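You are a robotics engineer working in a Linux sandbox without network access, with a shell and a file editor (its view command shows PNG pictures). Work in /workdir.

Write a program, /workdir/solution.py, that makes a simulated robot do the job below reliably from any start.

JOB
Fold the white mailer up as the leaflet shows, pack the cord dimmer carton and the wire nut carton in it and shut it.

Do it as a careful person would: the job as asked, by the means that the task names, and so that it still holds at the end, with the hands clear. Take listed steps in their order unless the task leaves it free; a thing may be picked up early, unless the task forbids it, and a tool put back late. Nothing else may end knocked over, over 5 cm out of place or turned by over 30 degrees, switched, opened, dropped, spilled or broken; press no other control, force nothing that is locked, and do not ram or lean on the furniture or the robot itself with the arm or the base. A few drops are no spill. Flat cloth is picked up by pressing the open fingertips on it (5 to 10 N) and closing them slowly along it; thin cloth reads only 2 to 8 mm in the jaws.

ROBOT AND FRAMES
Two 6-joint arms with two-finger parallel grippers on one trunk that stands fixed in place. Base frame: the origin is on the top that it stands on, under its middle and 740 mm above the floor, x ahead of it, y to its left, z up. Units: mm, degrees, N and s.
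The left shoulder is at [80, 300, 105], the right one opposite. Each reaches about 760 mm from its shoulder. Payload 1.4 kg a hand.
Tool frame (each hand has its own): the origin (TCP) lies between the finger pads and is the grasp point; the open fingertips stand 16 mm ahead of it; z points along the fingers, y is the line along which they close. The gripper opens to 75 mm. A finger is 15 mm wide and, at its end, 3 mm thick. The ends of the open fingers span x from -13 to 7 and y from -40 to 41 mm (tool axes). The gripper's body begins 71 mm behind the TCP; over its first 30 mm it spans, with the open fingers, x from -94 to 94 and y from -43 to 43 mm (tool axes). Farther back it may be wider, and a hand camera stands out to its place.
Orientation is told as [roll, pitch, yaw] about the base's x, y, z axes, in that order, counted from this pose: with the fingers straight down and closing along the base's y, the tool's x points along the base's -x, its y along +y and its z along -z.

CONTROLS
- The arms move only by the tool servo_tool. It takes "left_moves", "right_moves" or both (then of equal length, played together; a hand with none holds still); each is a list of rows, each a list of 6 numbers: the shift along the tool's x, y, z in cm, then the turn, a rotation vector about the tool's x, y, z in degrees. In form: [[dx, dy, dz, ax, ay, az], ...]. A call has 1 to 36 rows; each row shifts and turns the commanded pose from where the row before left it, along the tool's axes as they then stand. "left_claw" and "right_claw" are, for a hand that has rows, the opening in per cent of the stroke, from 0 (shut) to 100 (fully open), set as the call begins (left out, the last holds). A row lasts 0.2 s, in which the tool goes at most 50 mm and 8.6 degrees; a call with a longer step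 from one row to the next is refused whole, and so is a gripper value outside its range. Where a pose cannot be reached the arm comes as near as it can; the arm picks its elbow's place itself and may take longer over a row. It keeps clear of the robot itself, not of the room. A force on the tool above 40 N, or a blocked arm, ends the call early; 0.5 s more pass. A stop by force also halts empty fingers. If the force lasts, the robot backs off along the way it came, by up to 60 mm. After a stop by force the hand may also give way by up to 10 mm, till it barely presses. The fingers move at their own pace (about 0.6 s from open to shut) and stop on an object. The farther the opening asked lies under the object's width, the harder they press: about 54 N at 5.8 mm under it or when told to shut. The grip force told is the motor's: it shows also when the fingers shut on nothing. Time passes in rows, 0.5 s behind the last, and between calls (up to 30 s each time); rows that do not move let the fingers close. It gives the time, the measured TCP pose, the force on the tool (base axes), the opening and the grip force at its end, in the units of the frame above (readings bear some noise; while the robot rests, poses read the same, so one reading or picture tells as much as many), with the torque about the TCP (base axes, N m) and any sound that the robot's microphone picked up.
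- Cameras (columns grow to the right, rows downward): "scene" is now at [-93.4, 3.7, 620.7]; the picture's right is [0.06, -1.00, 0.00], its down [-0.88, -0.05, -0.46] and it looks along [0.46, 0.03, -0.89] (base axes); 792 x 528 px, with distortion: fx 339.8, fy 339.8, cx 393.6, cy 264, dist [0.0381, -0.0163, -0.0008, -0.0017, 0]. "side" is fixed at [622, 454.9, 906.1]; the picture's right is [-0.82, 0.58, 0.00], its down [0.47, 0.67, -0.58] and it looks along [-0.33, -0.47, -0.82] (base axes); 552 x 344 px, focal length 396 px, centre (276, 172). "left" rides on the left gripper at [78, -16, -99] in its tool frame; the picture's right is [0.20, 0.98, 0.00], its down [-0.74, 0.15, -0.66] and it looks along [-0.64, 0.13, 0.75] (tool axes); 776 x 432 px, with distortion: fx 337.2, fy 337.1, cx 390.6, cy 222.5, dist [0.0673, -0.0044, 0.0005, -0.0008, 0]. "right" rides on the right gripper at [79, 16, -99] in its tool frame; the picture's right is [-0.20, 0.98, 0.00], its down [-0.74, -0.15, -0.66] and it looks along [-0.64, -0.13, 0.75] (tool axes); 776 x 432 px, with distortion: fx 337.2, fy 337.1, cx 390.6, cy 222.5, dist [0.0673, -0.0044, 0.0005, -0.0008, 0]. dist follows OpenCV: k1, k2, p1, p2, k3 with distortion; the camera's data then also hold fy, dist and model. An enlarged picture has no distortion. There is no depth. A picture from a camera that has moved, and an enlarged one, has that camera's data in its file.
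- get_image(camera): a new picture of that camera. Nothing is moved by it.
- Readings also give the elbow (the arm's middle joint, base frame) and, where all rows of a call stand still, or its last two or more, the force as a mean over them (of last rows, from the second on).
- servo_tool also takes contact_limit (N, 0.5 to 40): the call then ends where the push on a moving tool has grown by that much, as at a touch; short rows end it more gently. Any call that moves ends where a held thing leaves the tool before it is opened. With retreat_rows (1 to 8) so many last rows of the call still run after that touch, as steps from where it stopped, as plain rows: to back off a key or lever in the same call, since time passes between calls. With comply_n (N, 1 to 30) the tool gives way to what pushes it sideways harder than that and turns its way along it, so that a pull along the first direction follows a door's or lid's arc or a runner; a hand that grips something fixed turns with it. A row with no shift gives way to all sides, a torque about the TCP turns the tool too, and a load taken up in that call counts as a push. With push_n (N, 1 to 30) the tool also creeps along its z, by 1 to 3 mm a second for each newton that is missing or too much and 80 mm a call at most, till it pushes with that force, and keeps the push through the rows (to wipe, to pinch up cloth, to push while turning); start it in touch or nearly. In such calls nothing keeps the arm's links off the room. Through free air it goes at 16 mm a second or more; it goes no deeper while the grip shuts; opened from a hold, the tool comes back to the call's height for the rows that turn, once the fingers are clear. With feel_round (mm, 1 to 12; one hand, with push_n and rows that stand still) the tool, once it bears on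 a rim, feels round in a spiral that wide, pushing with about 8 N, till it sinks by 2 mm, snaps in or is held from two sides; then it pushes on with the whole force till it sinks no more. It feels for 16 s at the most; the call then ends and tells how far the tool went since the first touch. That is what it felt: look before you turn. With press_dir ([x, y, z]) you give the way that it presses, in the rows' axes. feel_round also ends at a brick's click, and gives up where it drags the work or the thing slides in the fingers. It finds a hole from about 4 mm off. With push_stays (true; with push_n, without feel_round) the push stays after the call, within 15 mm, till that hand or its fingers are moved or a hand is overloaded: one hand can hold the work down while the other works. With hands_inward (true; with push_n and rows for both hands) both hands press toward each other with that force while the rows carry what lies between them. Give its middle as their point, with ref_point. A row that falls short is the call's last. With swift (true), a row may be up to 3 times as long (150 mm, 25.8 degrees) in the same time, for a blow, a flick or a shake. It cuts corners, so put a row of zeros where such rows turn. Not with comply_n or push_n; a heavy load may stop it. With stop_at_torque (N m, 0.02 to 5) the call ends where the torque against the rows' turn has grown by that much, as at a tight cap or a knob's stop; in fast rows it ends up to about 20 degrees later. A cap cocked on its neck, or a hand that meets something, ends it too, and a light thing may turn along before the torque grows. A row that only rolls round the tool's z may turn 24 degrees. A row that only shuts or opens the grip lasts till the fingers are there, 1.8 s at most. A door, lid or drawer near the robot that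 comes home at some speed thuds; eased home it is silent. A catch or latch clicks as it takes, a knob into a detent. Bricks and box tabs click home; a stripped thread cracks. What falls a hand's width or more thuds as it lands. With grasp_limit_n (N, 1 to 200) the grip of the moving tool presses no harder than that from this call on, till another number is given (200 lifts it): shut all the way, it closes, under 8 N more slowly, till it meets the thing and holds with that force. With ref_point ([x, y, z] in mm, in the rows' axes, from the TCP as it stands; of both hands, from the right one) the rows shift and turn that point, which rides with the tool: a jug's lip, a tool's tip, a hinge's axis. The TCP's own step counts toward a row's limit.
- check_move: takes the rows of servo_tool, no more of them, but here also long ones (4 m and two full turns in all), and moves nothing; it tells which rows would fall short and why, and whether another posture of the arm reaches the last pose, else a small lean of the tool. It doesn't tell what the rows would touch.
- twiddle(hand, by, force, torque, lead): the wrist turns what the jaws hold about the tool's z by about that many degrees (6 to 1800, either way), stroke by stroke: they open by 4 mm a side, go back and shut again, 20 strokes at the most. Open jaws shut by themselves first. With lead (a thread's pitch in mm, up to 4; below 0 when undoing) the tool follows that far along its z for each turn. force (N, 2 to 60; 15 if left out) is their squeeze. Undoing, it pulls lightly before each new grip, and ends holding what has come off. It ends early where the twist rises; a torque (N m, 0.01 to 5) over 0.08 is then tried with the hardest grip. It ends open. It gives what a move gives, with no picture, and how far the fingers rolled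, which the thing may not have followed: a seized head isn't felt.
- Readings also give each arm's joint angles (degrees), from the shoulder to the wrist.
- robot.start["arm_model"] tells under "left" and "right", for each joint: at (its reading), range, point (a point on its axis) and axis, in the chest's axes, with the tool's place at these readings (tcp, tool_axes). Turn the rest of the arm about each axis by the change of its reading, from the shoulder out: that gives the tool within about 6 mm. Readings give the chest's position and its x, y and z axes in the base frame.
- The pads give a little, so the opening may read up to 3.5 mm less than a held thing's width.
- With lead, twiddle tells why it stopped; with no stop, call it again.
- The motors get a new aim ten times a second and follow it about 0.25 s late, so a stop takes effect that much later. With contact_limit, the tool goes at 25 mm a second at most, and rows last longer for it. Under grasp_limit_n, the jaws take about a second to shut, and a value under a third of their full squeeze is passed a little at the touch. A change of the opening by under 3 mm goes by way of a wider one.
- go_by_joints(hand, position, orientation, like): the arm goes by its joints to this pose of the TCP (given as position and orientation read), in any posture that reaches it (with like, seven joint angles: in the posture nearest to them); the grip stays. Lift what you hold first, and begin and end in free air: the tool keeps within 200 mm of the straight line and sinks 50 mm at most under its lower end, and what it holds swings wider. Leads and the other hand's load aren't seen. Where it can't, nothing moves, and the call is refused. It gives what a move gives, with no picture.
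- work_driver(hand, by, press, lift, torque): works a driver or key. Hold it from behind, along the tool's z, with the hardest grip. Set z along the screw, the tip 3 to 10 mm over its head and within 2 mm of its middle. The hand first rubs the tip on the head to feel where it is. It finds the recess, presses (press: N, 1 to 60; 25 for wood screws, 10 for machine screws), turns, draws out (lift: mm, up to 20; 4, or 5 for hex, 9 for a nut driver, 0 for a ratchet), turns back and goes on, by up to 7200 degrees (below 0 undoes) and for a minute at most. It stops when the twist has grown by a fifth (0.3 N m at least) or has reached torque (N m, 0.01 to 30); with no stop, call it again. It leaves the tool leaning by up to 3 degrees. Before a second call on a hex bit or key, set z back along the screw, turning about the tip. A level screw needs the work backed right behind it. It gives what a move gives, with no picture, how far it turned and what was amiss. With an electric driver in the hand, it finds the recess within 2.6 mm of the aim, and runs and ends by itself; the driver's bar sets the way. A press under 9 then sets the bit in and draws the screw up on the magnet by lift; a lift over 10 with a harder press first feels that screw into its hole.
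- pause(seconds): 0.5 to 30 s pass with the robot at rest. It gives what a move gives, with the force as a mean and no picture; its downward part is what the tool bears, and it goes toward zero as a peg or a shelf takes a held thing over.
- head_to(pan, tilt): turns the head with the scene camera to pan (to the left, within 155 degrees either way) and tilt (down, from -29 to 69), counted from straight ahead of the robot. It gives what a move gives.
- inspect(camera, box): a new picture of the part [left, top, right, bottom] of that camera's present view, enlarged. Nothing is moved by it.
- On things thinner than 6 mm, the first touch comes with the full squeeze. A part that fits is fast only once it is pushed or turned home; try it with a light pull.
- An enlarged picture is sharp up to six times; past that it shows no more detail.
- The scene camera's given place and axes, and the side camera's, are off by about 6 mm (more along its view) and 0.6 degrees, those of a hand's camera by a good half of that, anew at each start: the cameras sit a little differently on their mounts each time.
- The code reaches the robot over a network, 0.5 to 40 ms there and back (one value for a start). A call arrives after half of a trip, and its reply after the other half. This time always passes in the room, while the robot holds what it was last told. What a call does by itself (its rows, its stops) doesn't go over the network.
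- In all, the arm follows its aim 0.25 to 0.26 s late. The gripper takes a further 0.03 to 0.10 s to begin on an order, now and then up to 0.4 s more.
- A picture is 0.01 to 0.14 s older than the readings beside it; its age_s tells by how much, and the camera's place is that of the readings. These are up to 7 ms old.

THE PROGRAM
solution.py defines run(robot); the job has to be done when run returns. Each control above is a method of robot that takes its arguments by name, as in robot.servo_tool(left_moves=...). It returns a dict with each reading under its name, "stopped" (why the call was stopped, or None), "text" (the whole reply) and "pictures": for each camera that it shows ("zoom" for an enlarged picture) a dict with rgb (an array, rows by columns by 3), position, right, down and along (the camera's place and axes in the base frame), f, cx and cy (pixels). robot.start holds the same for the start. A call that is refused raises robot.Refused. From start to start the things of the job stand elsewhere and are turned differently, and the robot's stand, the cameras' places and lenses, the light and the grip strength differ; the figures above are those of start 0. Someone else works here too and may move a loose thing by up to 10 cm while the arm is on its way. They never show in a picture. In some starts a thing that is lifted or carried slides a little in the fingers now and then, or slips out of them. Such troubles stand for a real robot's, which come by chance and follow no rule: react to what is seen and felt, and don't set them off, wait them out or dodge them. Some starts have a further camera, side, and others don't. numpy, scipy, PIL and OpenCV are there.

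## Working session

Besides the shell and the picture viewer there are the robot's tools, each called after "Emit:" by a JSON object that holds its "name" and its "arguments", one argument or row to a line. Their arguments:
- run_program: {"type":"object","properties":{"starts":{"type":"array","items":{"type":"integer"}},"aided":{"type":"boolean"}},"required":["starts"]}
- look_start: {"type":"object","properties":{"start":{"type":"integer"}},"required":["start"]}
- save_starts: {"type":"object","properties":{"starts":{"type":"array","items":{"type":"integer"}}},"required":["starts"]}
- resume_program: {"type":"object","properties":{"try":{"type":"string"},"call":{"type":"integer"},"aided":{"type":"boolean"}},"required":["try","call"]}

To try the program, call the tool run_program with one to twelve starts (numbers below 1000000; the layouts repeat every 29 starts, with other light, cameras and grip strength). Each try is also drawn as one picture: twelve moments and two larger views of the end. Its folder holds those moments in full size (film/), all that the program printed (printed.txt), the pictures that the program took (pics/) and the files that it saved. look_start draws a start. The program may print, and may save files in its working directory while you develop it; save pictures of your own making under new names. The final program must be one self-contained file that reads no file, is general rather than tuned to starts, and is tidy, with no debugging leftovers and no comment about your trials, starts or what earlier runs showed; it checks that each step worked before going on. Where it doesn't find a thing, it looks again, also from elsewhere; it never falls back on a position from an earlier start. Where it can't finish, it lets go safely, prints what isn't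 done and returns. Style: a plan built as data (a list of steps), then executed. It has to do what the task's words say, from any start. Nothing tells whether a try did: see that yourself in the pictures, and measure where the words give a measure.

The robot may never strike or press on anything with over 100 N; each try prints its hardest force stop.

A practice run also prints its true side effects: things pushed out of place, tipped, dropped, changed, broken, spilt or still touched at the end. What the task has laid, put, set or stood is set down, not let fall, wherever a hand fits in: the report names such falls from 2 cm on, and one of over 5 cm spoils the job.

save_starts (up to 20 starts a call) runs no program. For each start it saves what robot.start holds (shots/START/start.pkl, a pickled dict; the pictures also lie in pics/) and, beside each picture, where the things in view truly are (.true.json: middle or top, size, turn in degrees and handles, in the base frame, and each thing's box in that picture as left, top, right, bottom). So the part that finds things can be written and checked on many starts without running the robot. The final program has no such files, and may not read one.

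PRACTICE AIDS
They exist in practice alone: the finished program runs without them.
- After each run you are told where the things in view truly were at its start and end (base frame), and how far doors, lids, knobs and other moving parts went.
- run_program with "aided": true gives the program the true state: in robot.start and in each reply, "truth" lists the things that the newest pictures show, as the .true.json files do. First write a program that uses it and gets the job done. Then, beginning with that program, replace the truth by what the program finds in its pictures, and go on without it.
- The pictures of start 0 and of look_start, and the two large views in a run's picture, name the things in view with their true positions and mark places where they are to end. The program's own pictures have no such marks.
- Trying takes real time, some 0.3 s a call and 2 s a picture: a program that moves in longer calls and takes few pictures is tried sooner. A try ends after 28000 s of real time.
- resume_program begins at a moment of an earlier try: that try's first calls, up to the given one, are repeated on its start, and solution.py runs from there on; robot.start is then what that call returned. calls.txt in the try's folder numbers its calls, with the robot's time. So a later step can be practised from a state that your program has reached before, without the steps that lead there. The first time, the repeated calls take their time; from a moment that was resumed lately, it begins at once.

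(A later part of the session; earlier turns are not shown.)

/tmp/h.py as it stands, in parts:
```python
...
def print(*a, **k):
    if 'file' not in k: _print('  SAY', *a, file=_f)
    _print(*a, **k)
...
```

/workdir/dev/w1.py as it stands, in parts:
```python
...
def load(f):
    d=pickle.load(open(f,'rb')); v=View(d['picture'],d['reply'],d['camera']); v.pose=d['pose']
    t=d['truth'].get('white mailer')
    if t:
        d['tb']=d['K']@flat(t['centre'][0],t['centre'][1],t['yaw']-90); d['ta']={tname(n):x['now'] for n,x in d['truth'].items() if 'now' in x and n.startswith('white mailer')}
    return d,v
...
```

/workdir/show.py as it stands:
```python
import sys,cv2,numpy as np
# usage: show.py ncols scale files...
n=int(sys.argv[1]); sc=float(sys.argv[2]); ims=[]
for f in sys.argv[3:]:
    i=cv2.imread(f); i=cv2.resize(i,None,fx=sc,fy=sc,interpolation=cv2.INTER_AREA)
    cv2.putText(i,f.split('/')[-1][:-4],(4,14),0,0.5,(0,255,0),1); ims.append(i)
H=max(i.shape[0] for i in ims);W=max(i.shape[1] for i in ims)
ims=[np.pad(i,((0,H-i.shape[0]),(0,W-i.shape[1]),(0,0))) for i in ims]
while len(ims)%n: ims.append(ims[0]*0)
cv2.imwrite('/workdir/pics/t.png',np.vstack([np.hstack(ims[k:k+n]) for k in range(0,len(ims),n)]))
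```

View /workdir/runs/086_start210/film.png

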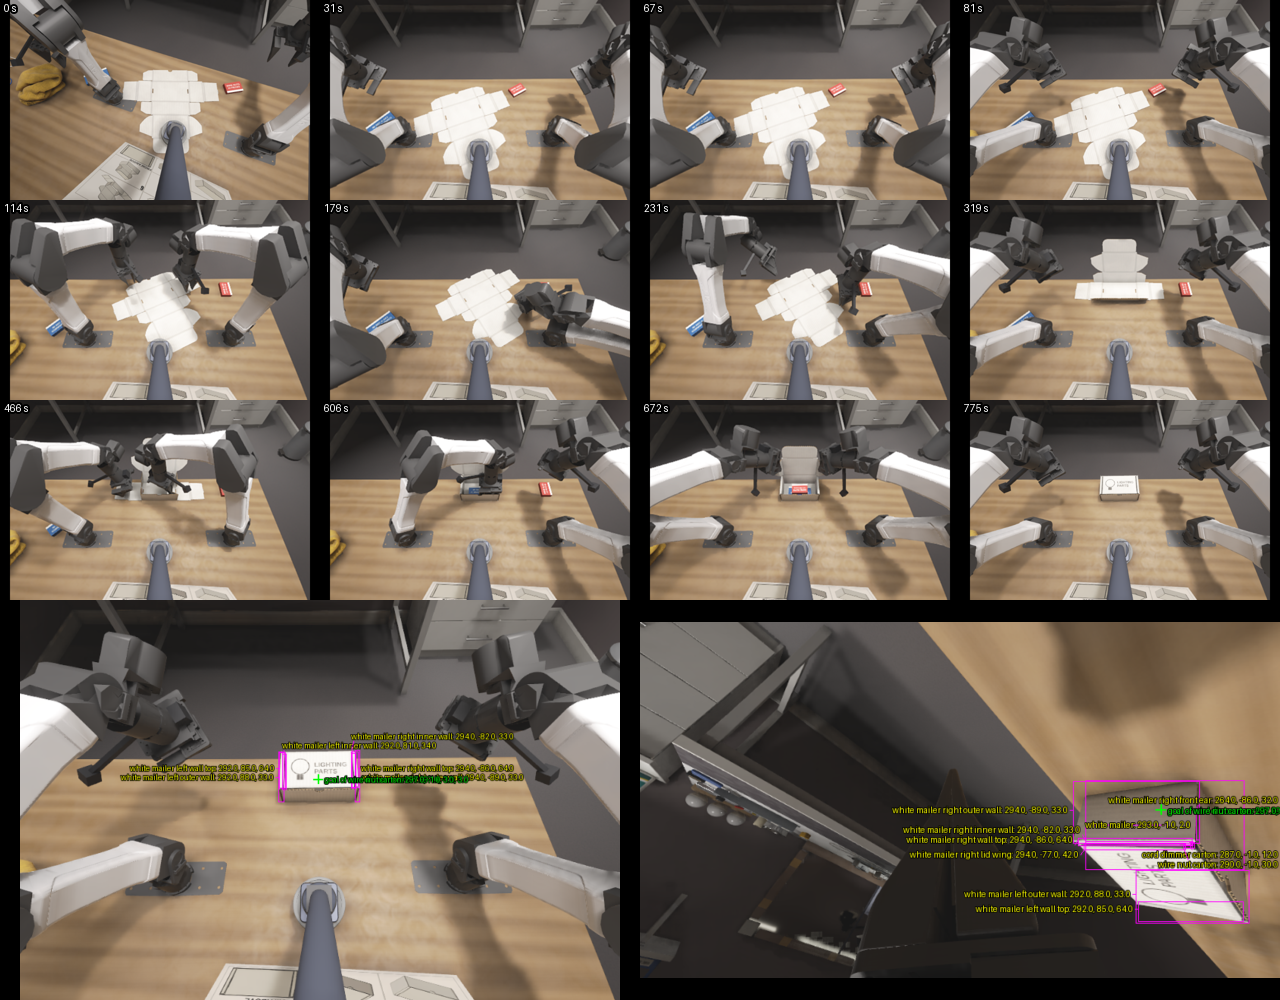

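```bash
cd /workdir && ls shots/3/pics runs/086_start206/pics; cat shots/3/pics/*scene*.true.json | python3 -c "
import json,sys
d=json.load(sys.stdin)
for t in (d if isinstance(d,list) else d.get('things',d)): print(t)
" | cut -c1-260; python3 show.py 2 1.0 shots/3/pics/000_scene.png runs/086_start206/pics/001_scene.png shots/3/pics/000_left.png shots/3/pics/000_right.png 2>&1 | tail -1
```

```text
runs/086_start206/pics:
000_left.json
000_left.png
000_right.json
000_right.png
000_scene.json
000_scene.png
000_side.json
000_side.png
002_scene.json
002_scene.png

shots/3/pics:
000_left.json
000_left.png
000_left.true.json
000_right.json
000_right.png
000_right.true.json
000_scene.json
000_scene.png
000_scene.true.json
000_side.json
000_side.png
000_side.true.json
{'name': 'white mailer', 'centre': [398.0, -248.0, 2.0], 'size': [176.0, 103.0, 3.0], 'yaw': -4.0, 'tilt': 0, 'foot_top_z': [0.0, 3.0], 'box': [352, 208, 419, 273]}
{'name': 'cord dimmer carton', 'centre': [732.0, -126.0, 9.0], 'size': [110.0, 50.0, 18.0], 'yaw': -37.0, 'tilt': 0, 'foot_top_z': [0.0, 18.0], 'box': [279, 152, 311, 184]}
{'name': 'white mailer inside', 'top': [398.0, -244.0, 3.0], 'size': [132.0, 76.0], 'yaw': -4.0}
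{'name': 'wire nut carton', 'centre': [155.0, -43.0, 9.0], 'size': [75.0, 48.0, 18.0], 'yaw': 110.0, 'tilt': 0, 'foot_top_z': [0.0, 18.0], 'box': [315, 338, 363, 386]}
{'name': 'white mailer front wall', 'centre': [393.0, -330.0, 2.0], 'moves': 'turns', 'axis': [-1.0, 0.06, 0.0], 'pivot': [395.0, -299.0, 2.0], 'now': 0.0, 'shut_open': [90.0, 0.0], 'box': [391, 202, 443, 258]}
{'name': 'mailer leaflet', 'centre': [431.0, 191.0, 133.0], 'size': [420.0, 193.0, 265.0], 'yaw': 13.0, 'tilt': 0, 'foot_top_z': [0.0, 265.0], 'box': [34, 148, 278, 408]}
{'name': 'white mailer right front ear', 'centre': [500.0, -336.0, 2.0], 'handles': [[517.0, -333.0, 2.0]], 'moves': 'turns', 'axis': [-0.06, -1.0, 0.0], 'pivot': [477.0, -337.0, 2.0], 'now': -0.0, 'shut_open': [90.0, 0.0], 'box': [390, 193, 412, 208]}
{'name': 'white mailer left front ear', 'centre': [286.0, -322.0, 2.0], 'handles': [[269.0, -317.0, 2.0]], 'moves': 'turns', 'axis': [0.06, 1.0, 0.0], 'pivot': [308.0, -326.0, 2.0], 'now': -0.0, 'shut_open': [90.0, 0.0], 'box': [419, 250, 445, 273]}
{'name': 'white mailer right outer wall', 'centre': [518.0, -255.0, 2.0], 'moves': 'turns', 'axis': [-0.06, -1.0, 0.0], 'pivot': [486.0, -253.0, 2.0], 'now': -0.0, 'shut_open': [90.0, 0.0], 'box': [345, 192, 390, 219]}
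{'name': 'white mailer back wall', 'centre': [404.0, -165.0, 2.0], 'moves': 'turns', 'axis': [1.0, -0.06, 0.0], 'pivot': [401.0, -196.0, 2.0], 'now': -0.0, 'shut_open': [90.0, 0.0], 'box': [329, 219, 377, 280]}
{'name': 'white mailer left outer wall', 'centre': [278.0, -240.0, 2.0], 'moves': 'turns', 'axis': [0.06, 1.0, 0.0], 'pivot': [310.0, -242.0, 2.0], 'now': -0.0, 'shut_open': [90.0, 0.0], 'box': [377, 258, 432, 296]}
{'name': 'white mailer right wall top', 'centre': [553.0, -258.0, 2.0], 'moves': 'turns', 'axis': [-0.06, -1.0, 0.0], 'pivot': [549.0, -257.0, 2.0], 'now': -0.0, 'shut_open': [90.0, 0.0], 'box': [346, 191, 381, 202]}
{'name': 'white mailer left wall top', 'centre': [244.0, -238.0, 2.0], 'moves': 'turns', 'axis': [0.06, 1.0, 0.0], 'pivot': [247.0, -238.0, 2.0], 'now': -0.0, 'shut_open': [90.0, 0.0], 'box': [389, 280, 431, 296]}
{'name': 'white mailer right back ear', 'centre': [511.0, -173.0, 2.0], 'handles': [[527.0, -178.0, 2.0]], 'moves': 'turns', 'axis': [-0.06, -1.0, 0.0], 'pivot': [488.0, -170.0, 2.0], 'now': 0.0, 'shut_open': [90.0, 0.0], 'box': [328, 207, 352, 226]}
{'name': 'white mailer left back ear', 'centre': [296.0, -159.0, 2.0], 'handles': [[279.0, -162.0, 2.0]], 'moves': 'turns', 'axis': [0.06, 1.0, 0.0], 'pivot': [319.0, -159.0, 2.0], 'now': 0.0, 'shut_open': [90.0, 0.0], 'box': [351, 271, 382, 295]}
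{'name': 'white mailer right inner wall', 'centre': [587.0, -260.0, 2.0], 'handles': [[610.0, -261.0, 2.0]], 'moves': 'turns', 'axis': [-0.06, -1.0, 0.0], 'pivot': [556.0, -258.0, 2.0], 'now': -0.0, 'shut_open': [90.0, 0.0], 'box': [340, 177, 380, 200]}
```

Emit:
{"name": "look_start", "arguments": {
  "start": 3
}}

```text
t: 0.0
left_position: [396.3, 299.3, 130.6]
left_orientation: [0.2, 0.4, 0.2]
left_ft_force: [-1.2, -0.7, -0.3]
left_moment: [-0.01, 0.02, 0.02]
left_width: 75.0
left_grasp_force: 0.1
left_joint angles: [0.2, 24.9, 0.0, 72.9, 82.6, 90.1, 0.4]
left_elbow: [191.1, 299.9, 344.2]
right_position: [399.6, -297.8, 130.2]
right_orientation: [0.2, -0.4, -0.1]
right_ft_force: [-0.1, -0.1, -1.0]
right_moment: [0.0, 0.01, 0.0]
right_width: 75.0
right_grasp_force: 0.1
right_joint angles: [0.2, 24.9, 0.0, 72.9, 81.8, 89.9, 0.4]
right_elbow: [191.1, -299.0, 345.3]
chest position: [0.1, 0.1, 104.9]
chest axes: [[1.0, 0.0, 0.0], [0.0, 1.0, 0.0], [0.0, 0.0, 1.0]]
head pan, tilt: [-26.1, 53.9]
pictures: runs/087_start3/pics/000_scene.png, runs/087_start3/pics/000_right.png, runs/087_start3/pics/000_left.png, runs/087_start3/pics/000_side.png
```

View /workdir/runs/087_start3/pics/000_scene.png

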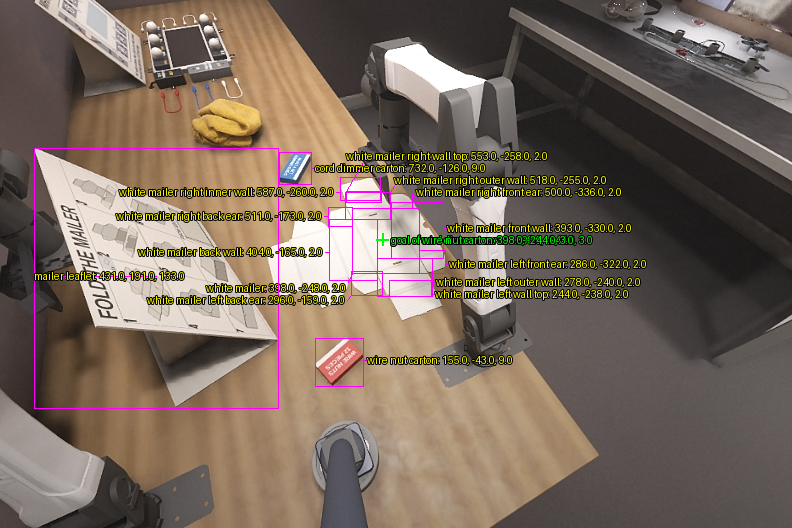

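View /workdir/runs/087_start3/pics/000_side.png

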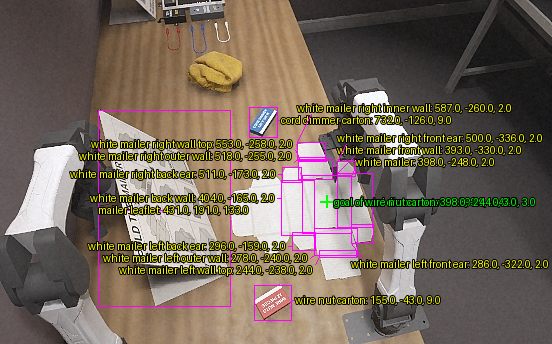

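View /workdir/runs/086_start206/pics/002_scene.png

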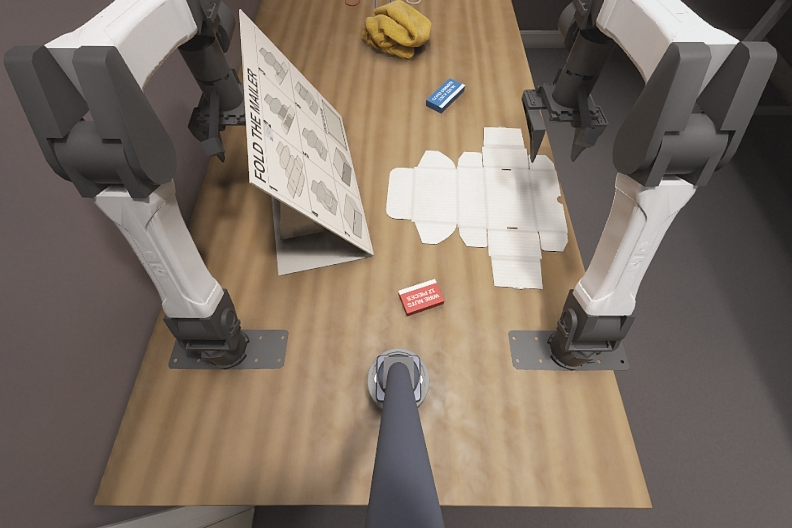

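```bash
cd /workdir && cmp solution.py bak/solution_086.py && echo same
```

```text
same
```

```bash
cd /workdir && cat dev/h.py; cat dev/ends.py; cat dev/fin.py; cat dev/ed.py; cat mk.sh; cat dev/sum.sh
```

```text
# ======== development harness ========
import pickle, glob, os, time, traceback
np.set_printoptions(precision=1, suppress=True, linewidth=200)
USE_TRUTH = False
STOP_AFTER = FORCE = None
os.makedirs('views', exist_ok=True)
_f = open('log.txt', 'w', buffering=1); _S = dict(n=0, step='', truth={}, K=np.eye(4), job=None)
def log(*a): print(*a, file=_f)
def short(n): return ''.join(w[:2] for w in n.split())
def tname(n): return n[13:].replace(' wall top', ' top').replace('lid wing', 'wing').replace(' wall', '').replace('tuck ', '')
def tangles(): return {tname(n): t['now'] for n, t in _S['truth'].items() if 'now' in t and n.startswith('white mailer')}
def tbox():
    t = _S['truth'].get('white mailer'); return t and flat(t['centre'][0], t['centre'][1], t['yaw'] - 90)
def tstr():
    t = _S['truth'].get('white mailer')
    if not t: return ''
    return 'M(%d %d %d %d t%d) ' % (*t['centre'], t['yaw'] - 90, t['tilt']) + ' '.join('%s=%.0f' % (short(n), a) for n, a in tangles().items() if abs(a) > 2.5 and abs(a - _S.get('shown', {}).get(n, 0)) > 2)
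class Spy:
    def __init__(s, robot): s.r, s.start, s.Refused = robot, robot.start, robot.Refused; s.note(robot.start)
    def note(s, r):
        for t in r.get('truth') or []:
            o = _S['truth'].get(t['name'])
            if o and 'size' in t and 'centre' in t and 'inside' not in t['name'] and np.linalg.norm(np.subtract(o['centre'], t['centre'])) > 12 and t['name'] != 'white mailer': log('   MOVED', t['name'], o['centre'], t['centre'], t.get('yaw'), t.get('tilt'))
            _S['truth'][t['name']] = t
    def __getattr__(s, n):
        def f(**k):
            r = getattr(s.r, n)(**k); s.note(r); _S['last'] = r
            if n in ('servo_tool', 'go_by_joints', 'pause'):
                fr = [x for x in traceback.extract_stack()[:-1] if x.name not in ('go', 'travel', 'go_both', 'grip', 'play', 'reach', 'steer', 'wait', 'both', 'pinch', 'release', '__enter__', '__exit__', 'f', 'anchor', 'park')][-1]
                _S['pend'] = (fr.name, fr.line[:38], [h for h in SIDE if h + '_moves' in k or k.get('hand') == h], n)
                t = ' | '.join(l for l in r['text'].split('\n') if l and not l.startswith(('t:', 'left_', 'right_', 'chest', 'head', 'truth')) and 'joints allow' not in l and not l.startswith('stops so far'))[:300]
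                if t: log('   TEXT', t)
            return r
        return f
def after(self):
    if 'pend' not in _S: return
    name, src, hands, n = _S.pop('pend'); o = '%6.1f %-38s' % (self.reply['t'], src if n != 'go_by_joints' else 'ANCHOR')
    for h in hands:
        B = inv(self.box); T, C = B @ self.now(h), B @ self.goal(h)
        o += ' %s %s lag%s F%.0f w%.1f' % (h[0], apply(T, TIP).round().astype(int), (apply(T, TIP) - apply(C, TIP)).round().astype(int), np.linalg.norm(self.reply[h + '_ft_force']), self.width(h))
    log(o, tstr()); _S['shown'] = {**_S.get('shown', {}), **{n: a for n, a in tangles().items() if abs(a - _S.get('shown', {}).get(n, 0)) > 2}}
def wrap(cls, name):
    old = getattr(cls, name)
    def f(self, *a, **k):
        try: return old(self, *a, **k)
        finally: after(self)
    setattr(cls, name, f)
for _n in ('play', 'wait', 'anchor'): wrap(Rig, _n)
def keep(job, view, tag, **more):
    _S['n'] += 1
    pickle.dump(dict(picture=view.lens, reply={k: v for k, v in job.reply.items() if k not in ('pictures', 'truth')}, camera=view.sight[0], pose=view.pose, truth=dict(_S['truth']), K=_S['K'], box=job.box, angles=dict(job.angles), step=_S['step'], **more), open('views/%03d_%s.pkl' % (_S['n'], tag), 'wb'))
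def verdict(job, tag):
    T = tbox(); o = '  %s box(%.1f %.1f %.1f)' % (tag, *job.box[:2, 3], yaw_of(job.box))
    if T is not None:
        d = untwist(inv(_S['K'] @ T) @ job.box); A = tangles()
        o += ' err(%.1f %.1f %.1f) ' % tuple(d[[0, 1, 5]]) + ' '.join('%s=%.0f/%.0f' % (short(n), job.angles[n], a) for n, a in A.items() if abs(job.angles[n] - a) > 2.5)
    else: o += ' '.join(' %s=%.0f' % (short(n), a) for n, a in job.angles.items() if abs(a) > 2)
    log(o)
_look, _cv, _confirm, _spot = Job.look, Job.close_view, Job.confirm, Job.spot
def cv(self, *a, **k):
    v = _cv(self, *a, **k); keep(self, v, _S.get('why', 'x'), expected=_S.get('expected')); return v
def look(self, expected=(), *a, **k):
    _S['why'], _S['expected'] = 'look', dict(expected); c = time.process_time()
    if USE_TRUTH and (self.angles or expected):
        self.view(); old = self.box, Counter(self.angles); dict.update(self.angles, expected); self.close_view(); self.angles = Counter({n: a for n, a in tangles().items() if abs(a) > 1}); self.box = _S['K'] @ tbox(); r = None
    else:
        r = _look(self, expected, *a, **k)
    if not any(self.angles.values()) and tbox() is not None: _S['K'] = self.box @ inv(tbox())
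    verdict(self, 'LOOK cpu%.1f' % (time.process_time() - c)); return r
def confirm(self, *a, **k):
    _S['why'], _S['expected'] = 'confirm', None
    if USE_TRUTH:
        self.close_view()
        if np.greater(gap(_S['K'] @ tbox(), self.box), (9, 4)).any(): raise Trouble('the mailer was moved')
    else: return _confirm(self, *a, **k)
def spot(self, view, name, guess, radius):
    P = _spot(self, view, name, guess, radius); t = _S['truth'].get(name); keep(self, view, 'spot', name=name, guess=guess)
    log('  SPOT', view.sight[0], name[:4], None if P is None else (P[:3, 3].round(), round(yaw_of(P))), t and ((_S['K'] @ pose(t['centre']))[:3, 3].round(), t['yaw'])); return P
Job.look, Job.close_view, Job.confirm, Job.spot = look, cv, confirm, spot
_solve = Calibration.solve
def solve(self):
    r = _solve(self); log('  CAL', dict(r), 'of', dict(Counter(s[0][0] for s in self.sightings)), 'scene', self.scene, *[self.arms[h].errors[0] for h in SIDE]); return r
Calibration.solve = solve
_perform = perform
def perform(job, step, *a):
    k = PLAN.index(step); _S['step'] = step.what
    if k < _S.get('first', 0): return
    if STOP_AFTER is not None and k > STOP_AFTER: raise Stuck('dev stop')
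    state = {n: v for n, v in job.__dict__.items() if n not in ('robot', 'reply', 'wide')}
    pickle.dump((k, job.reply['t'], job.reply['left_position'], job.reply['right_position']), open('views/key_%02d.pkl' % k, 'wb'))
    pickle.dump((_S['K'], {h: job.arm[h].errors for h in SIDE}, job.calibration.scene, job.calibration.sightings, job.calibration.blanks, {n: v for n, v in state.items() if n not in ('arm', 'calibration')}), open('views/state_%02d.pkl' % k, 'wb'))
    log('STEP %d %s t=%.1f' % (k, step.what, job.reply['t'])); _S['shown'] = {}
    try: return _perform(job, step, *a)
    except Exception as e: log('  EXC', repr(e), traceback.format_exc()[-700:] if not isinstance(e, (Stuck, Trouble)) else ''); raise
_print = print
def print(*a, **k):
    if 'file' not in k: _print('  SAY', *a, file=_f)
    _print(*a, **k)
_init = Job.__init__
def init(self, robot):
    _init(self, Spy(robot)); r = robot.start
    if r['t'] > 0 and FORCE:
        _S['first'] = FORCE[1]
        _S['K'], E, self.calibration.scene, self.calibration.sightings, self.calibration.blanks, st = pickle.load(open('/workdir/runs/%s/views/state_%02d.pkl' % FORCE[:2], 'rb'))
        for h in SIDE: self.arm[h].errors = E[h]
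        st.pop('aim'); self.__dict__.update(st); self.view()
        if FORCE[2] is not None: self.look(FORCE[2]); self.look(FORCE[2])
    elif r['t'] > 0:
        for f in sorted(glob.glob('/workdir/runs/*/views/key_*.pkl'), reverse=True):
            k, t, L, R = pickle.load(open(f, 'rb'))
            if -0.3 < r['t'] - t < 6 and np.allclose(L, r['left_position'], atol=.6) and np.allclose(R, r['right_position'], atol=.6) and k == _S.setdefault('first', k):
                _S['K'], E, self.calibration.scene, self.calibration.sightings, self.calibration.blanks, st = pickle.load(open(f.replace('key_', 'state_'), 'rb'))
                for h in SIDE: self.arm[h].errors = E[h]
                self.__dict__.update(st); self.view(); log('restored', f); break
        else: raise SystemExit('no state')
Job.__init__ = init
import sys,glob,cv2,numpy as np
ims=[]
for d in sorted(glob.glob('/workdir/runs/%s_start*'%sys.argv[1])):
    z=sorted(glob.glob(d+'/pics/*zoom.png')) or sorted(glob.glob(d+'/pics/*scene.png'))
    im=cv2.resize(cv2.imread(z[-1]),(396,264),interpolation=cv2.INTER_AREA); cv2.putText(im,d.split('start')[1],(5,20),0,.6,(0,255,0),2); ims.append(im)
while len(ims)%4: ims.append(ims[0]*0)
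cv2.imwrite('/workdir/pics/t.png',np.vstack([np.hstack(ims[k:k+4]) for k in range(0,len(ims),4)]))
import pickle,glob,sys
for d in sorted(sum([glob.glob('/workdir/runs/%s*'%r) for r in sys.argv[1:]],[])):
    fs=sorted(glob.glob(d+'/views/*_look.pkl'))
    if not fs: continue
    t=pickle.load(open(fs[-1],'rb'))['truth']
    print(d[14:], ' '.join('%s=%.0f'%(''.join(w[:2] for w in n[13:].split()),v['now']) for n,v in sorted(t.items()) if 'now' in v and n.startswith('white mailer')))
def sub(f, a, b, n=1):
    s=open(f).read(); assert s.count(a)>=1, (f,a); open(f,'w').write(s.replace(a,b) if n==0 else s.replace(a,b,n))
def cut(f, a, b, new):
    s=open(f).read(); i=s.index(a); j=s.index(b,i) if b else len(s); open(f,'w').write(s[:i]+new+s[j:])
A,B,C,D,E,F,G,H,I,J=['/workdir/src/'+n for n in 'a_geom.py b_rig.py c_card.py d_see.py e_cal.py f_job.py g_ready.py h_fold.py i_shut.py j_plan.py'.split()]
#!/bin/bash
cd /workdir; cat "$@" > solution.py; python3 -m py_compile solution.py
#!/bin/bash
# dev/sum.sh RUN : short summary of each start
for d in /workdir/runs/$1_start*; do echo "== $(basename $d) $(grep -c STEP $d/log.txt) steps"; grep -E "SAY|EXC|MOVED|stopped in|out of reach|thud" $d/log.txt | cut -c1-170 | head -${2:-12}; done
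```

```bash
cd /workdir && cat src/d_see.py
```

```text
# ---------------------------------------------------------------- pictures

SLANTS = 12


class View:
    """A picture, its camera's pose, and which of its pixels are not covered by the robot."""

    def __init__(self, picture, reply, camera='scene'):
        self.lens, self.rgb = picture, picture['rgb'].astype('f4')
        axes = np.column_stack([picture['right'], picture['down'], picture['along']])
        self.pose = pose(picture['position'], Rotation.from_matrix(axes).as_matrix())
        self.sight = camera, self.pose, read_pose(reply, camera) if camera in SIDE else None
        self.free = np.ones(self.rgb.shape[:2], 'f4')
        cube = block(*[(-42, 42)] * 3)
        solids = [np.vstack([cube * [1, 1, .5] + 20 * Z, cube / 2 + np.multiply(MAST[1], .75)])]
        for hand in SIDE:
            frames = links(hand, joints_for(hand, read_pose(reply, hand)))
            solids += [apply(frames[-1], part) for part in hand_parts(reply[hand + '_width'])]
            spine = [frames[0][:3, 3] * [1, 1, .3]] + [F[:3, 3] for F in frames[1:5]]
            solids += [np.vstack([a + cube, b + cube]) for a, b in zip(spine, spine[1:])]
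        for solid in solids:
            if apply(inv(self.pose), solid)[:, 2].min() > 15:
                cv2.fillConvexPoly(self.free, cv2.convexHull(self.project(solid).astype('i4')), 0)
        self.free = cv2.erode(self.free, np.ones((7, 7)), borderValue=0)
        smooth = cv2.GaussianBlur(self.rgb, (0, 0), 0.8)
        (red, green, blue), self.tone = np.moveaxis(smooth, -1, 0), np.log(smooth + 50)
        self.blue, self.green, self.pale = blue / np.percentile(blue, 98), green, blue / (red + 12)
        self.rosy = red * (blue + 8) / (green + 8) ** 2

    def project(self, points, camera=None):
        d = apply(inv(self.pose if camera is None else camera), points)
        x, y = np.moveaxis(d[..., :2] / np.maximum(d[..., 2:], 5), -1, 0)
        k1, k2, p1, p2, k3 = self.lens.get('dist', np.zeros(5))
        r2 = np.minimum(x * x + y * y, 3.5)
        gain = 1 + k1 * r2 + k2 * r2 ** 2 + k3 * r2 ** 3
        u = x * gain + 2 * p1 * x * y + p2 * (r2 + 2 * x * x)
        v = y * gain + p1 * (r2 + 2 * y * y) + 2 * p2 * x * y
        f = self.lens['f']
        return np.stack([f * u + self.lens['cx'], self.lens.get('fy', f) * v + self.lens['cy']], -1)

    @cached_property
    def edge_distances(self):
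        """For each slant, how many pixels it is to the nearest edge of about that slant."""
        (du, dv), soft = ([cv2.Sobel(image, -1, *order, scale=125) for order in ((1, 0), (0, 1))]
                          for image in (self.tone, cv2.GaussianBlur(self.tone, (0, 0), 5)))
        sharp = np.maximum(np.hypot(du, dv) - np.hypot(*soft), 0)
        du, dv = (np.take_along_axis(d * sharp / (np.hypot(du, dv) + 1e-6), sharp.argmax(2)[..., None], 2)[..., 0]
                  for d in (du, dv))
        edges = (cv2.Canny(du.astype('i2'), dv.astype('i2'), 16, 30, L2gradient=True) > 0) & (self.free > 0)
        slant = np.arctan2(du, -dv)
        return np.array([cv2.distanceTransform(1 - (edges & (np.cos(2 * (slant - a)) > 0.8)).astype('u1'), cv2.DIST_L2, 5)
                         for a in np.arange(SLANTS) * np.pi / SLANTS])

    def wood(self):
        """The paleness and the brightness of the table top."""
        wooden = (abs(self.pale - 0.56) < 0.17) & (self.green > 80) & (self.free > 0)
        return (np.median(self.pale[wooden]), np.median(self.green[wooden])) if wooden.any() else (0.6, 150)

    def card(self):
        """How much each pixel looks like white card, from 0 to 1."""
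        pale, bright = self.wood()
        return np.clip((self.pale - pale - 0.05) / 0.1, 0, 1) * np.clip((self.green / bright - 0.55) / 0.2, 0, 1)

    def bare(self):
        """Which pixels show the bare table top."""
        pale, bright = self.wood()
        brown = self.green * (1 - self.pale) > 0.45 * bright * (1 - pale)
        return brown & (abs(self.pale - pale) < 0.16) & (abs(self.rosy - 0.92) < 0.16)

    def tinted(self, colour):
        """How much each pixel looks red or blue, from 0 to 1."""
        if colour == 'red':
            return np.clip((self.rosy - 1.1) / 0.2, 0, 1) * (self.pale < 0.85)
        return np.clip((self.pale / self.wood()[0] - 1.85) / 0.3, 0, 1)

    def from_above(self, image, centre, span, step):
        """The image laid on the level plane through `centre`, zero where the robot covers it. Rows run along y."""
        offsets = np.arange(-(span // step), span // step + 1) * step
        grid = np.stack([*np.meshgrid(offsets, offsets), np.zeros((len(offsets),) * 2)], -1) + centre
        return sample(image * self.free, self.project(grid))


def sample(image, uv):
    return cv2.remap(image.astype('f4'), uv[..., 0].astype('f4'), uv[..., 1].astype('f4'), cv2.INTER_LINEAR)


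def search(view, likeness, faces, guess, yaws, radius, step, height=0):
    """The level pose near `guess` at which these faces, each with its expected likeness, best match the picture."""
    eye, centre = view.pose[:3, 3], np.r_[guess[:2, 3], height]
    size = max(np.linalg.norm(points, axis=1).max() for points, _ in faces) * 1.5 + 8 * step
    half, reach = int(size // step), int(radius // step)
    alike, unlike = (view.from_above(image, centre, (half + reach) * step, step) for image in (likeness, 1 - likeness))
    best = (-np.inf, None)
    for yaw in yaws:
        stencil = np.zeros((2 * half + 1,) * 2, 'f4')
        for points, value in faces:
            P = apply(guess @ flat(0, 0, yaw), points)
            P = eye + (P - eye) * (eye[2] - height) / np.maximum(eye[2] - P[:, 2:], 20) - centre
            hull = cv2.convexHull(((P[:, :2] / step + half) * 16).astype('i4'))
            cv2.fillConvexPoly(stencil, hull, value, shift=4)
        ring = cv2.dilate(abs(stencil), cv2.getStructuringElement(cv2.MORPH_ELLIPSE, (15, 15))) * (stencil == 0)
        match = cv2.matchTemplate(alike, stencil - ring, cv2.TM_CCORR) - cv2.matchTemplate(unlike, stencil, cv2.TM_CCORR)
        _, score, _, at = cv2.minMaxLoc(match / abs(stencil).sum())
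        if score > best[0]:
            best = score, flat(*(np.subtract(at, reach) * step), 0) @ guess @ flat(0, 0, yaw)
    return best


def card_faces(angles):
    return [(apply(F, [(*p, 1.5) for p in PANELS[name][3]]), 1) for name, F in folded(angles).items()]


def carton_faces(length, width, height):
    """A carton is coloured all over, but for its lettering and a white stripe along its top."""
    ends = -length / 2, length / 2
    return [(block(ends, (-width / 2, width / 2), (0, height)), 1),
            (block(np.multiply(ends, 0.8), (-0.15 * width, 0.35 * width), [height]), 0.4),
            (block(ends, (-width / 2, -0.3 * width), [height]), 0)]


SLABS = [np.vstack([np.insert(ConvexHull(outline).equations, 2, 0, 1), (0, 0, 1, -3), (0, 0, -1, 0)])
         for *_, outline in PANELS.values()]


def panel_rims(spacing=4.5):
    """Points along the cut edges and the crease of each panel, on both faces:
    the panel's number, the point, the outward direction there, and whether it is on the crease."""
    rims = []
    for k, (parent, hinge, axis, outline) in enumerate(PANELS.values()):
        corners = np.array([(x, y, 0) for x, y in outline])
        for a, b in zip(corners, np.roll(corners, -1, 0)):
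            out, count = unit(np.cross(b - a, Z)), max(round(np.linalg.norm(b - a) / spacing), 1)
            out *= np.sign(out @ (a - corners.mean(0)))
            hinged = bool(parent) and abs(out @ axis) < 0.01 and abs(out @ (a - (*hinge, 0))) < 0.01
            for p in a + np.outer((np.arange(count) + 0.5) / count, b - a):
                joined = any((planes @ (*(p + out / 2 + Z), 1)).max() < 0 for planes in SLABS)
                notched = abs(p[:2]).min() < 12 and abs(p[:2]).max() > 110
                if hinged or not (joined or notched):
                    rims += [(k, p + z * Z, out, hinged) for z in (0, 3)]
    return [np.array(column) for column in zip(*rims)]


RIMS = panel_rims()


def each(frames, points):
    """Each point moved by its own frame."""
    return np.einsum('nij,nj->ni', frames[:, :3, :3], points) + frames[:, :3, 3]


def open_rims(eye, angles, faces=(0, 3)):
    """The edges that the folded card shows to an eye given in its frame: panel numbers, points, outward directions."""
    panel, points, out, hinged = (column[np.isin(RIMS[1][:, 2], faces)] for column in RIMS)
    frames = np.array(list(folded(angles).values()))
    fold = np.radians([angles.get(name, 0) for name in PANELS])[panel]
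    inner, half = points[:, 2:] > 0, fold[:, None] / 2
    ridge = out * np.sin(half) - Z * np.cos(half)
    on_crease = points * [1, 1, 0] + 1.5 * (Z + np.where(inner, -ridge / np.cos(half), ridge))
    points, hidden = np.where(hinged[:, None], on_crease, points), hinged & (fold < 0.95)
    places = each(frames[panel], points)
    for F, planes in zip(frames, SLABS):
        planes = planes @ inv(F) + (0, 0, 0, 0.5)
        near, far = planes[:, :3] @ places.T + planes[:, 3:], (planes[:, :3] @ eye + planes[:, 3])[:, None]
        t = near / (near - far + 1e-9)
        hidden |= np.where(far < near, t, 0).max(0) < np.where(far < near, 1, t).min(0)
    return panel[~hidden], points[~hidden], out[~hidden]


def edge_match(view, box, angles, blur, shifts=np.zeros((1, 3)), below=np.inf, every=1):
    """For each shift of the box, how well its edges (those below some height) lie on edges of the picture."""
    panel, points, out = open_rims(apply(inv(box), view.pose[:3, 3]), angles)
    frames = placed_panels(box, angles)[panel]
    points, ahead = each(frames, points), each(frames, points + np.cross(out, Z))
    points, ahead = (P[points[:, 2] < below][::every] for P in (points, ahead))
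    du, dv = (view.project(ahead) - view.project(points)).T
    slant = np.round(np.arctan2(dv, du) / np.pi * SLANTS).astype(int) % SLANTS
    u, v = np.moveaxis(np.clip(view.project(points + shifts[:, None]) + 0.5, 0, np.subtract(view.free.shape[::-1], 1)), -1, 0)
    u, v, scale = u.astype(int), v.astype(int), view.lens['f'] / gap(view.pose, box)[0]
    return ((np.exp(-(view.edge_distances[slant, v, u] / (blur * scale)) ** 2) - 0.4) * view.free[v, u]).sum(1)


def shift_onto_edges(view, box, angles, radius, step, yaws, **options):
    """The level pose near `box` at which the card's edges best match the picture's."""
    steps = np.arange(-(radius // step), radius // step + 1) * step
    shifts = block(steps, steps, [0])
    scores = np.array([edge_match(view, box @ flat(0, 0, yaw), angles, step, shifts, **options) for yaw in yaws])
    row, column = np.unravel_index(scores.argmax(), scores.shape)
    return pose(shifts[column]) @ box @ flat(0, 0, yaws[row])


def fold_onto_edges(view, box, angles, crease, low, high):
    """The angle of this crease at which the card's edges best match the picture's."""
    lever = max(abs(np.cross(apply(F, [(*p, 0) for p in PANELS[name][3]]) - apply(hinge, (*PANELS[crease][1], 0)),
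                             hinge[:3, :3] @ PANELS[crease][2])).max()
                for hinge in [folded(angles)[crease]] for name, F in folded(angles).items() if crease in lineage(name))
    for blur in (2.5, 1.2):
        step = np.degrees(blur / lever)
        options = np.arange(low, high + step / 2, step)
        best = options[np.argmax([edge_match(view, box, {**angles, crease: a}, blur)[0] for a in options])]
        low, high = best - 2 * step, best + 2 * step
    return best


def find_edges(view, uv, normals, reach, white):
    """Along each normal, where the picture changes most (if `white`, from card to darker or browner), and how sharply."""
    offsets = np.arange(-reach - 1.5, reach + 1.51, 0.5)
    places = uv[:, None] + normals[:, None] * offsets[:, None]
    blue, pale, tone, free = (sample(image, places) for image in (view.blue, view.pale, view.tone, view.free))
    if white:
        change = np.maximum(blue[:, :-4] - blue[:, 4:], 1.2 * (pale[:, :-4] - pale[:, 4:]))
    else:
        change = abs(tone[:, :-4] - tone[:, 4:]).max(2)
    change *= (free[:, :-4] > 0.99) & (free[:, 4:] > 0.99)
    a, b, c, offsets = change[:, :-2], change[:, 1:-1], change[:, 2:], offsets[3:-3]
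    merit = b * (b >= np.maximum(a, c))
    k = np.argmax((merit if white else merit ** 0.3) * np.exp(-0.5 * (offsets / (1.2 * reach)) ** 2), 1)
    a, b, c, merit = (values[np.arange(len(uv)), k] for values in (a, b, c, merit))
    found = offsets[k] + 0.5 * np.clip(0.5 * (a - c) / np.minimum(a - 2 * b + c, -1e-6), -1, 1)
    return uv + normals * found[:, None], merit


def trace(view, state, spread, reaches, white=False):
    """Fits the numbers x of state(x) = (camera, box, angles) to the card's edges in the picture.
    Gives them, their covariance, and for each edge point in view whether the picture has an edge there."""
    x, spread = np.zeros(len(spread)), np.asarray(spread, float)
    for reach in reaches:
        camera, box, angles = state(x)
        panel, points, out = open_rims(apply(inv(box), camera[:3, 3]), angles, (3,) if white else (0, 3))
        frames = placed_panels(box, angles)[panel]
        uv, along, outward = (view.project(each(frames, points + d), camera) for d in (0, np.cross(out, Z), out))
        normals = (along - uv) @ [[0, -1], [1, 0]]
        normals *= np.sign((normals * (outward - uv)).sum(1))[:, None] / (np.hypot(*normals.T)[:, None] + 1e-9)
        shown = sample(view.free, uv[None])[0] > 0.99
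        if shown.sum() < 20:
            return x, np.diag(spread ** 2), np.zeros(1, bool)
        panel, points, normals = panel[shown], points[shown], normals[shown]
        edges, sharpness = find_edges(view, uv[shown], normals, reach, white)

        def misfit(x):
            camera, box, angles = state(x)
            off = ((view.project(each(placed_panels(box, angles)[panel], points), camera) - edges) * normals).sum(1)
            return np.r_[off * (sharpness > 0.06), x / spread * reach / 4]

        fit = least_squares(misfit, x, loss='cauchy', f_scale=reach / 4, x_scale=spread, max_nfev=12)
        x = fit.x
    on_edge = (sharpness > 0.06) & (abs(fit.fun[:len(panel)]) < reach / 2)
    return x, np.linalg.inv(fit.jac.T @ fit.jac + np.diag(1 / spread ** 2)), on_edge
```

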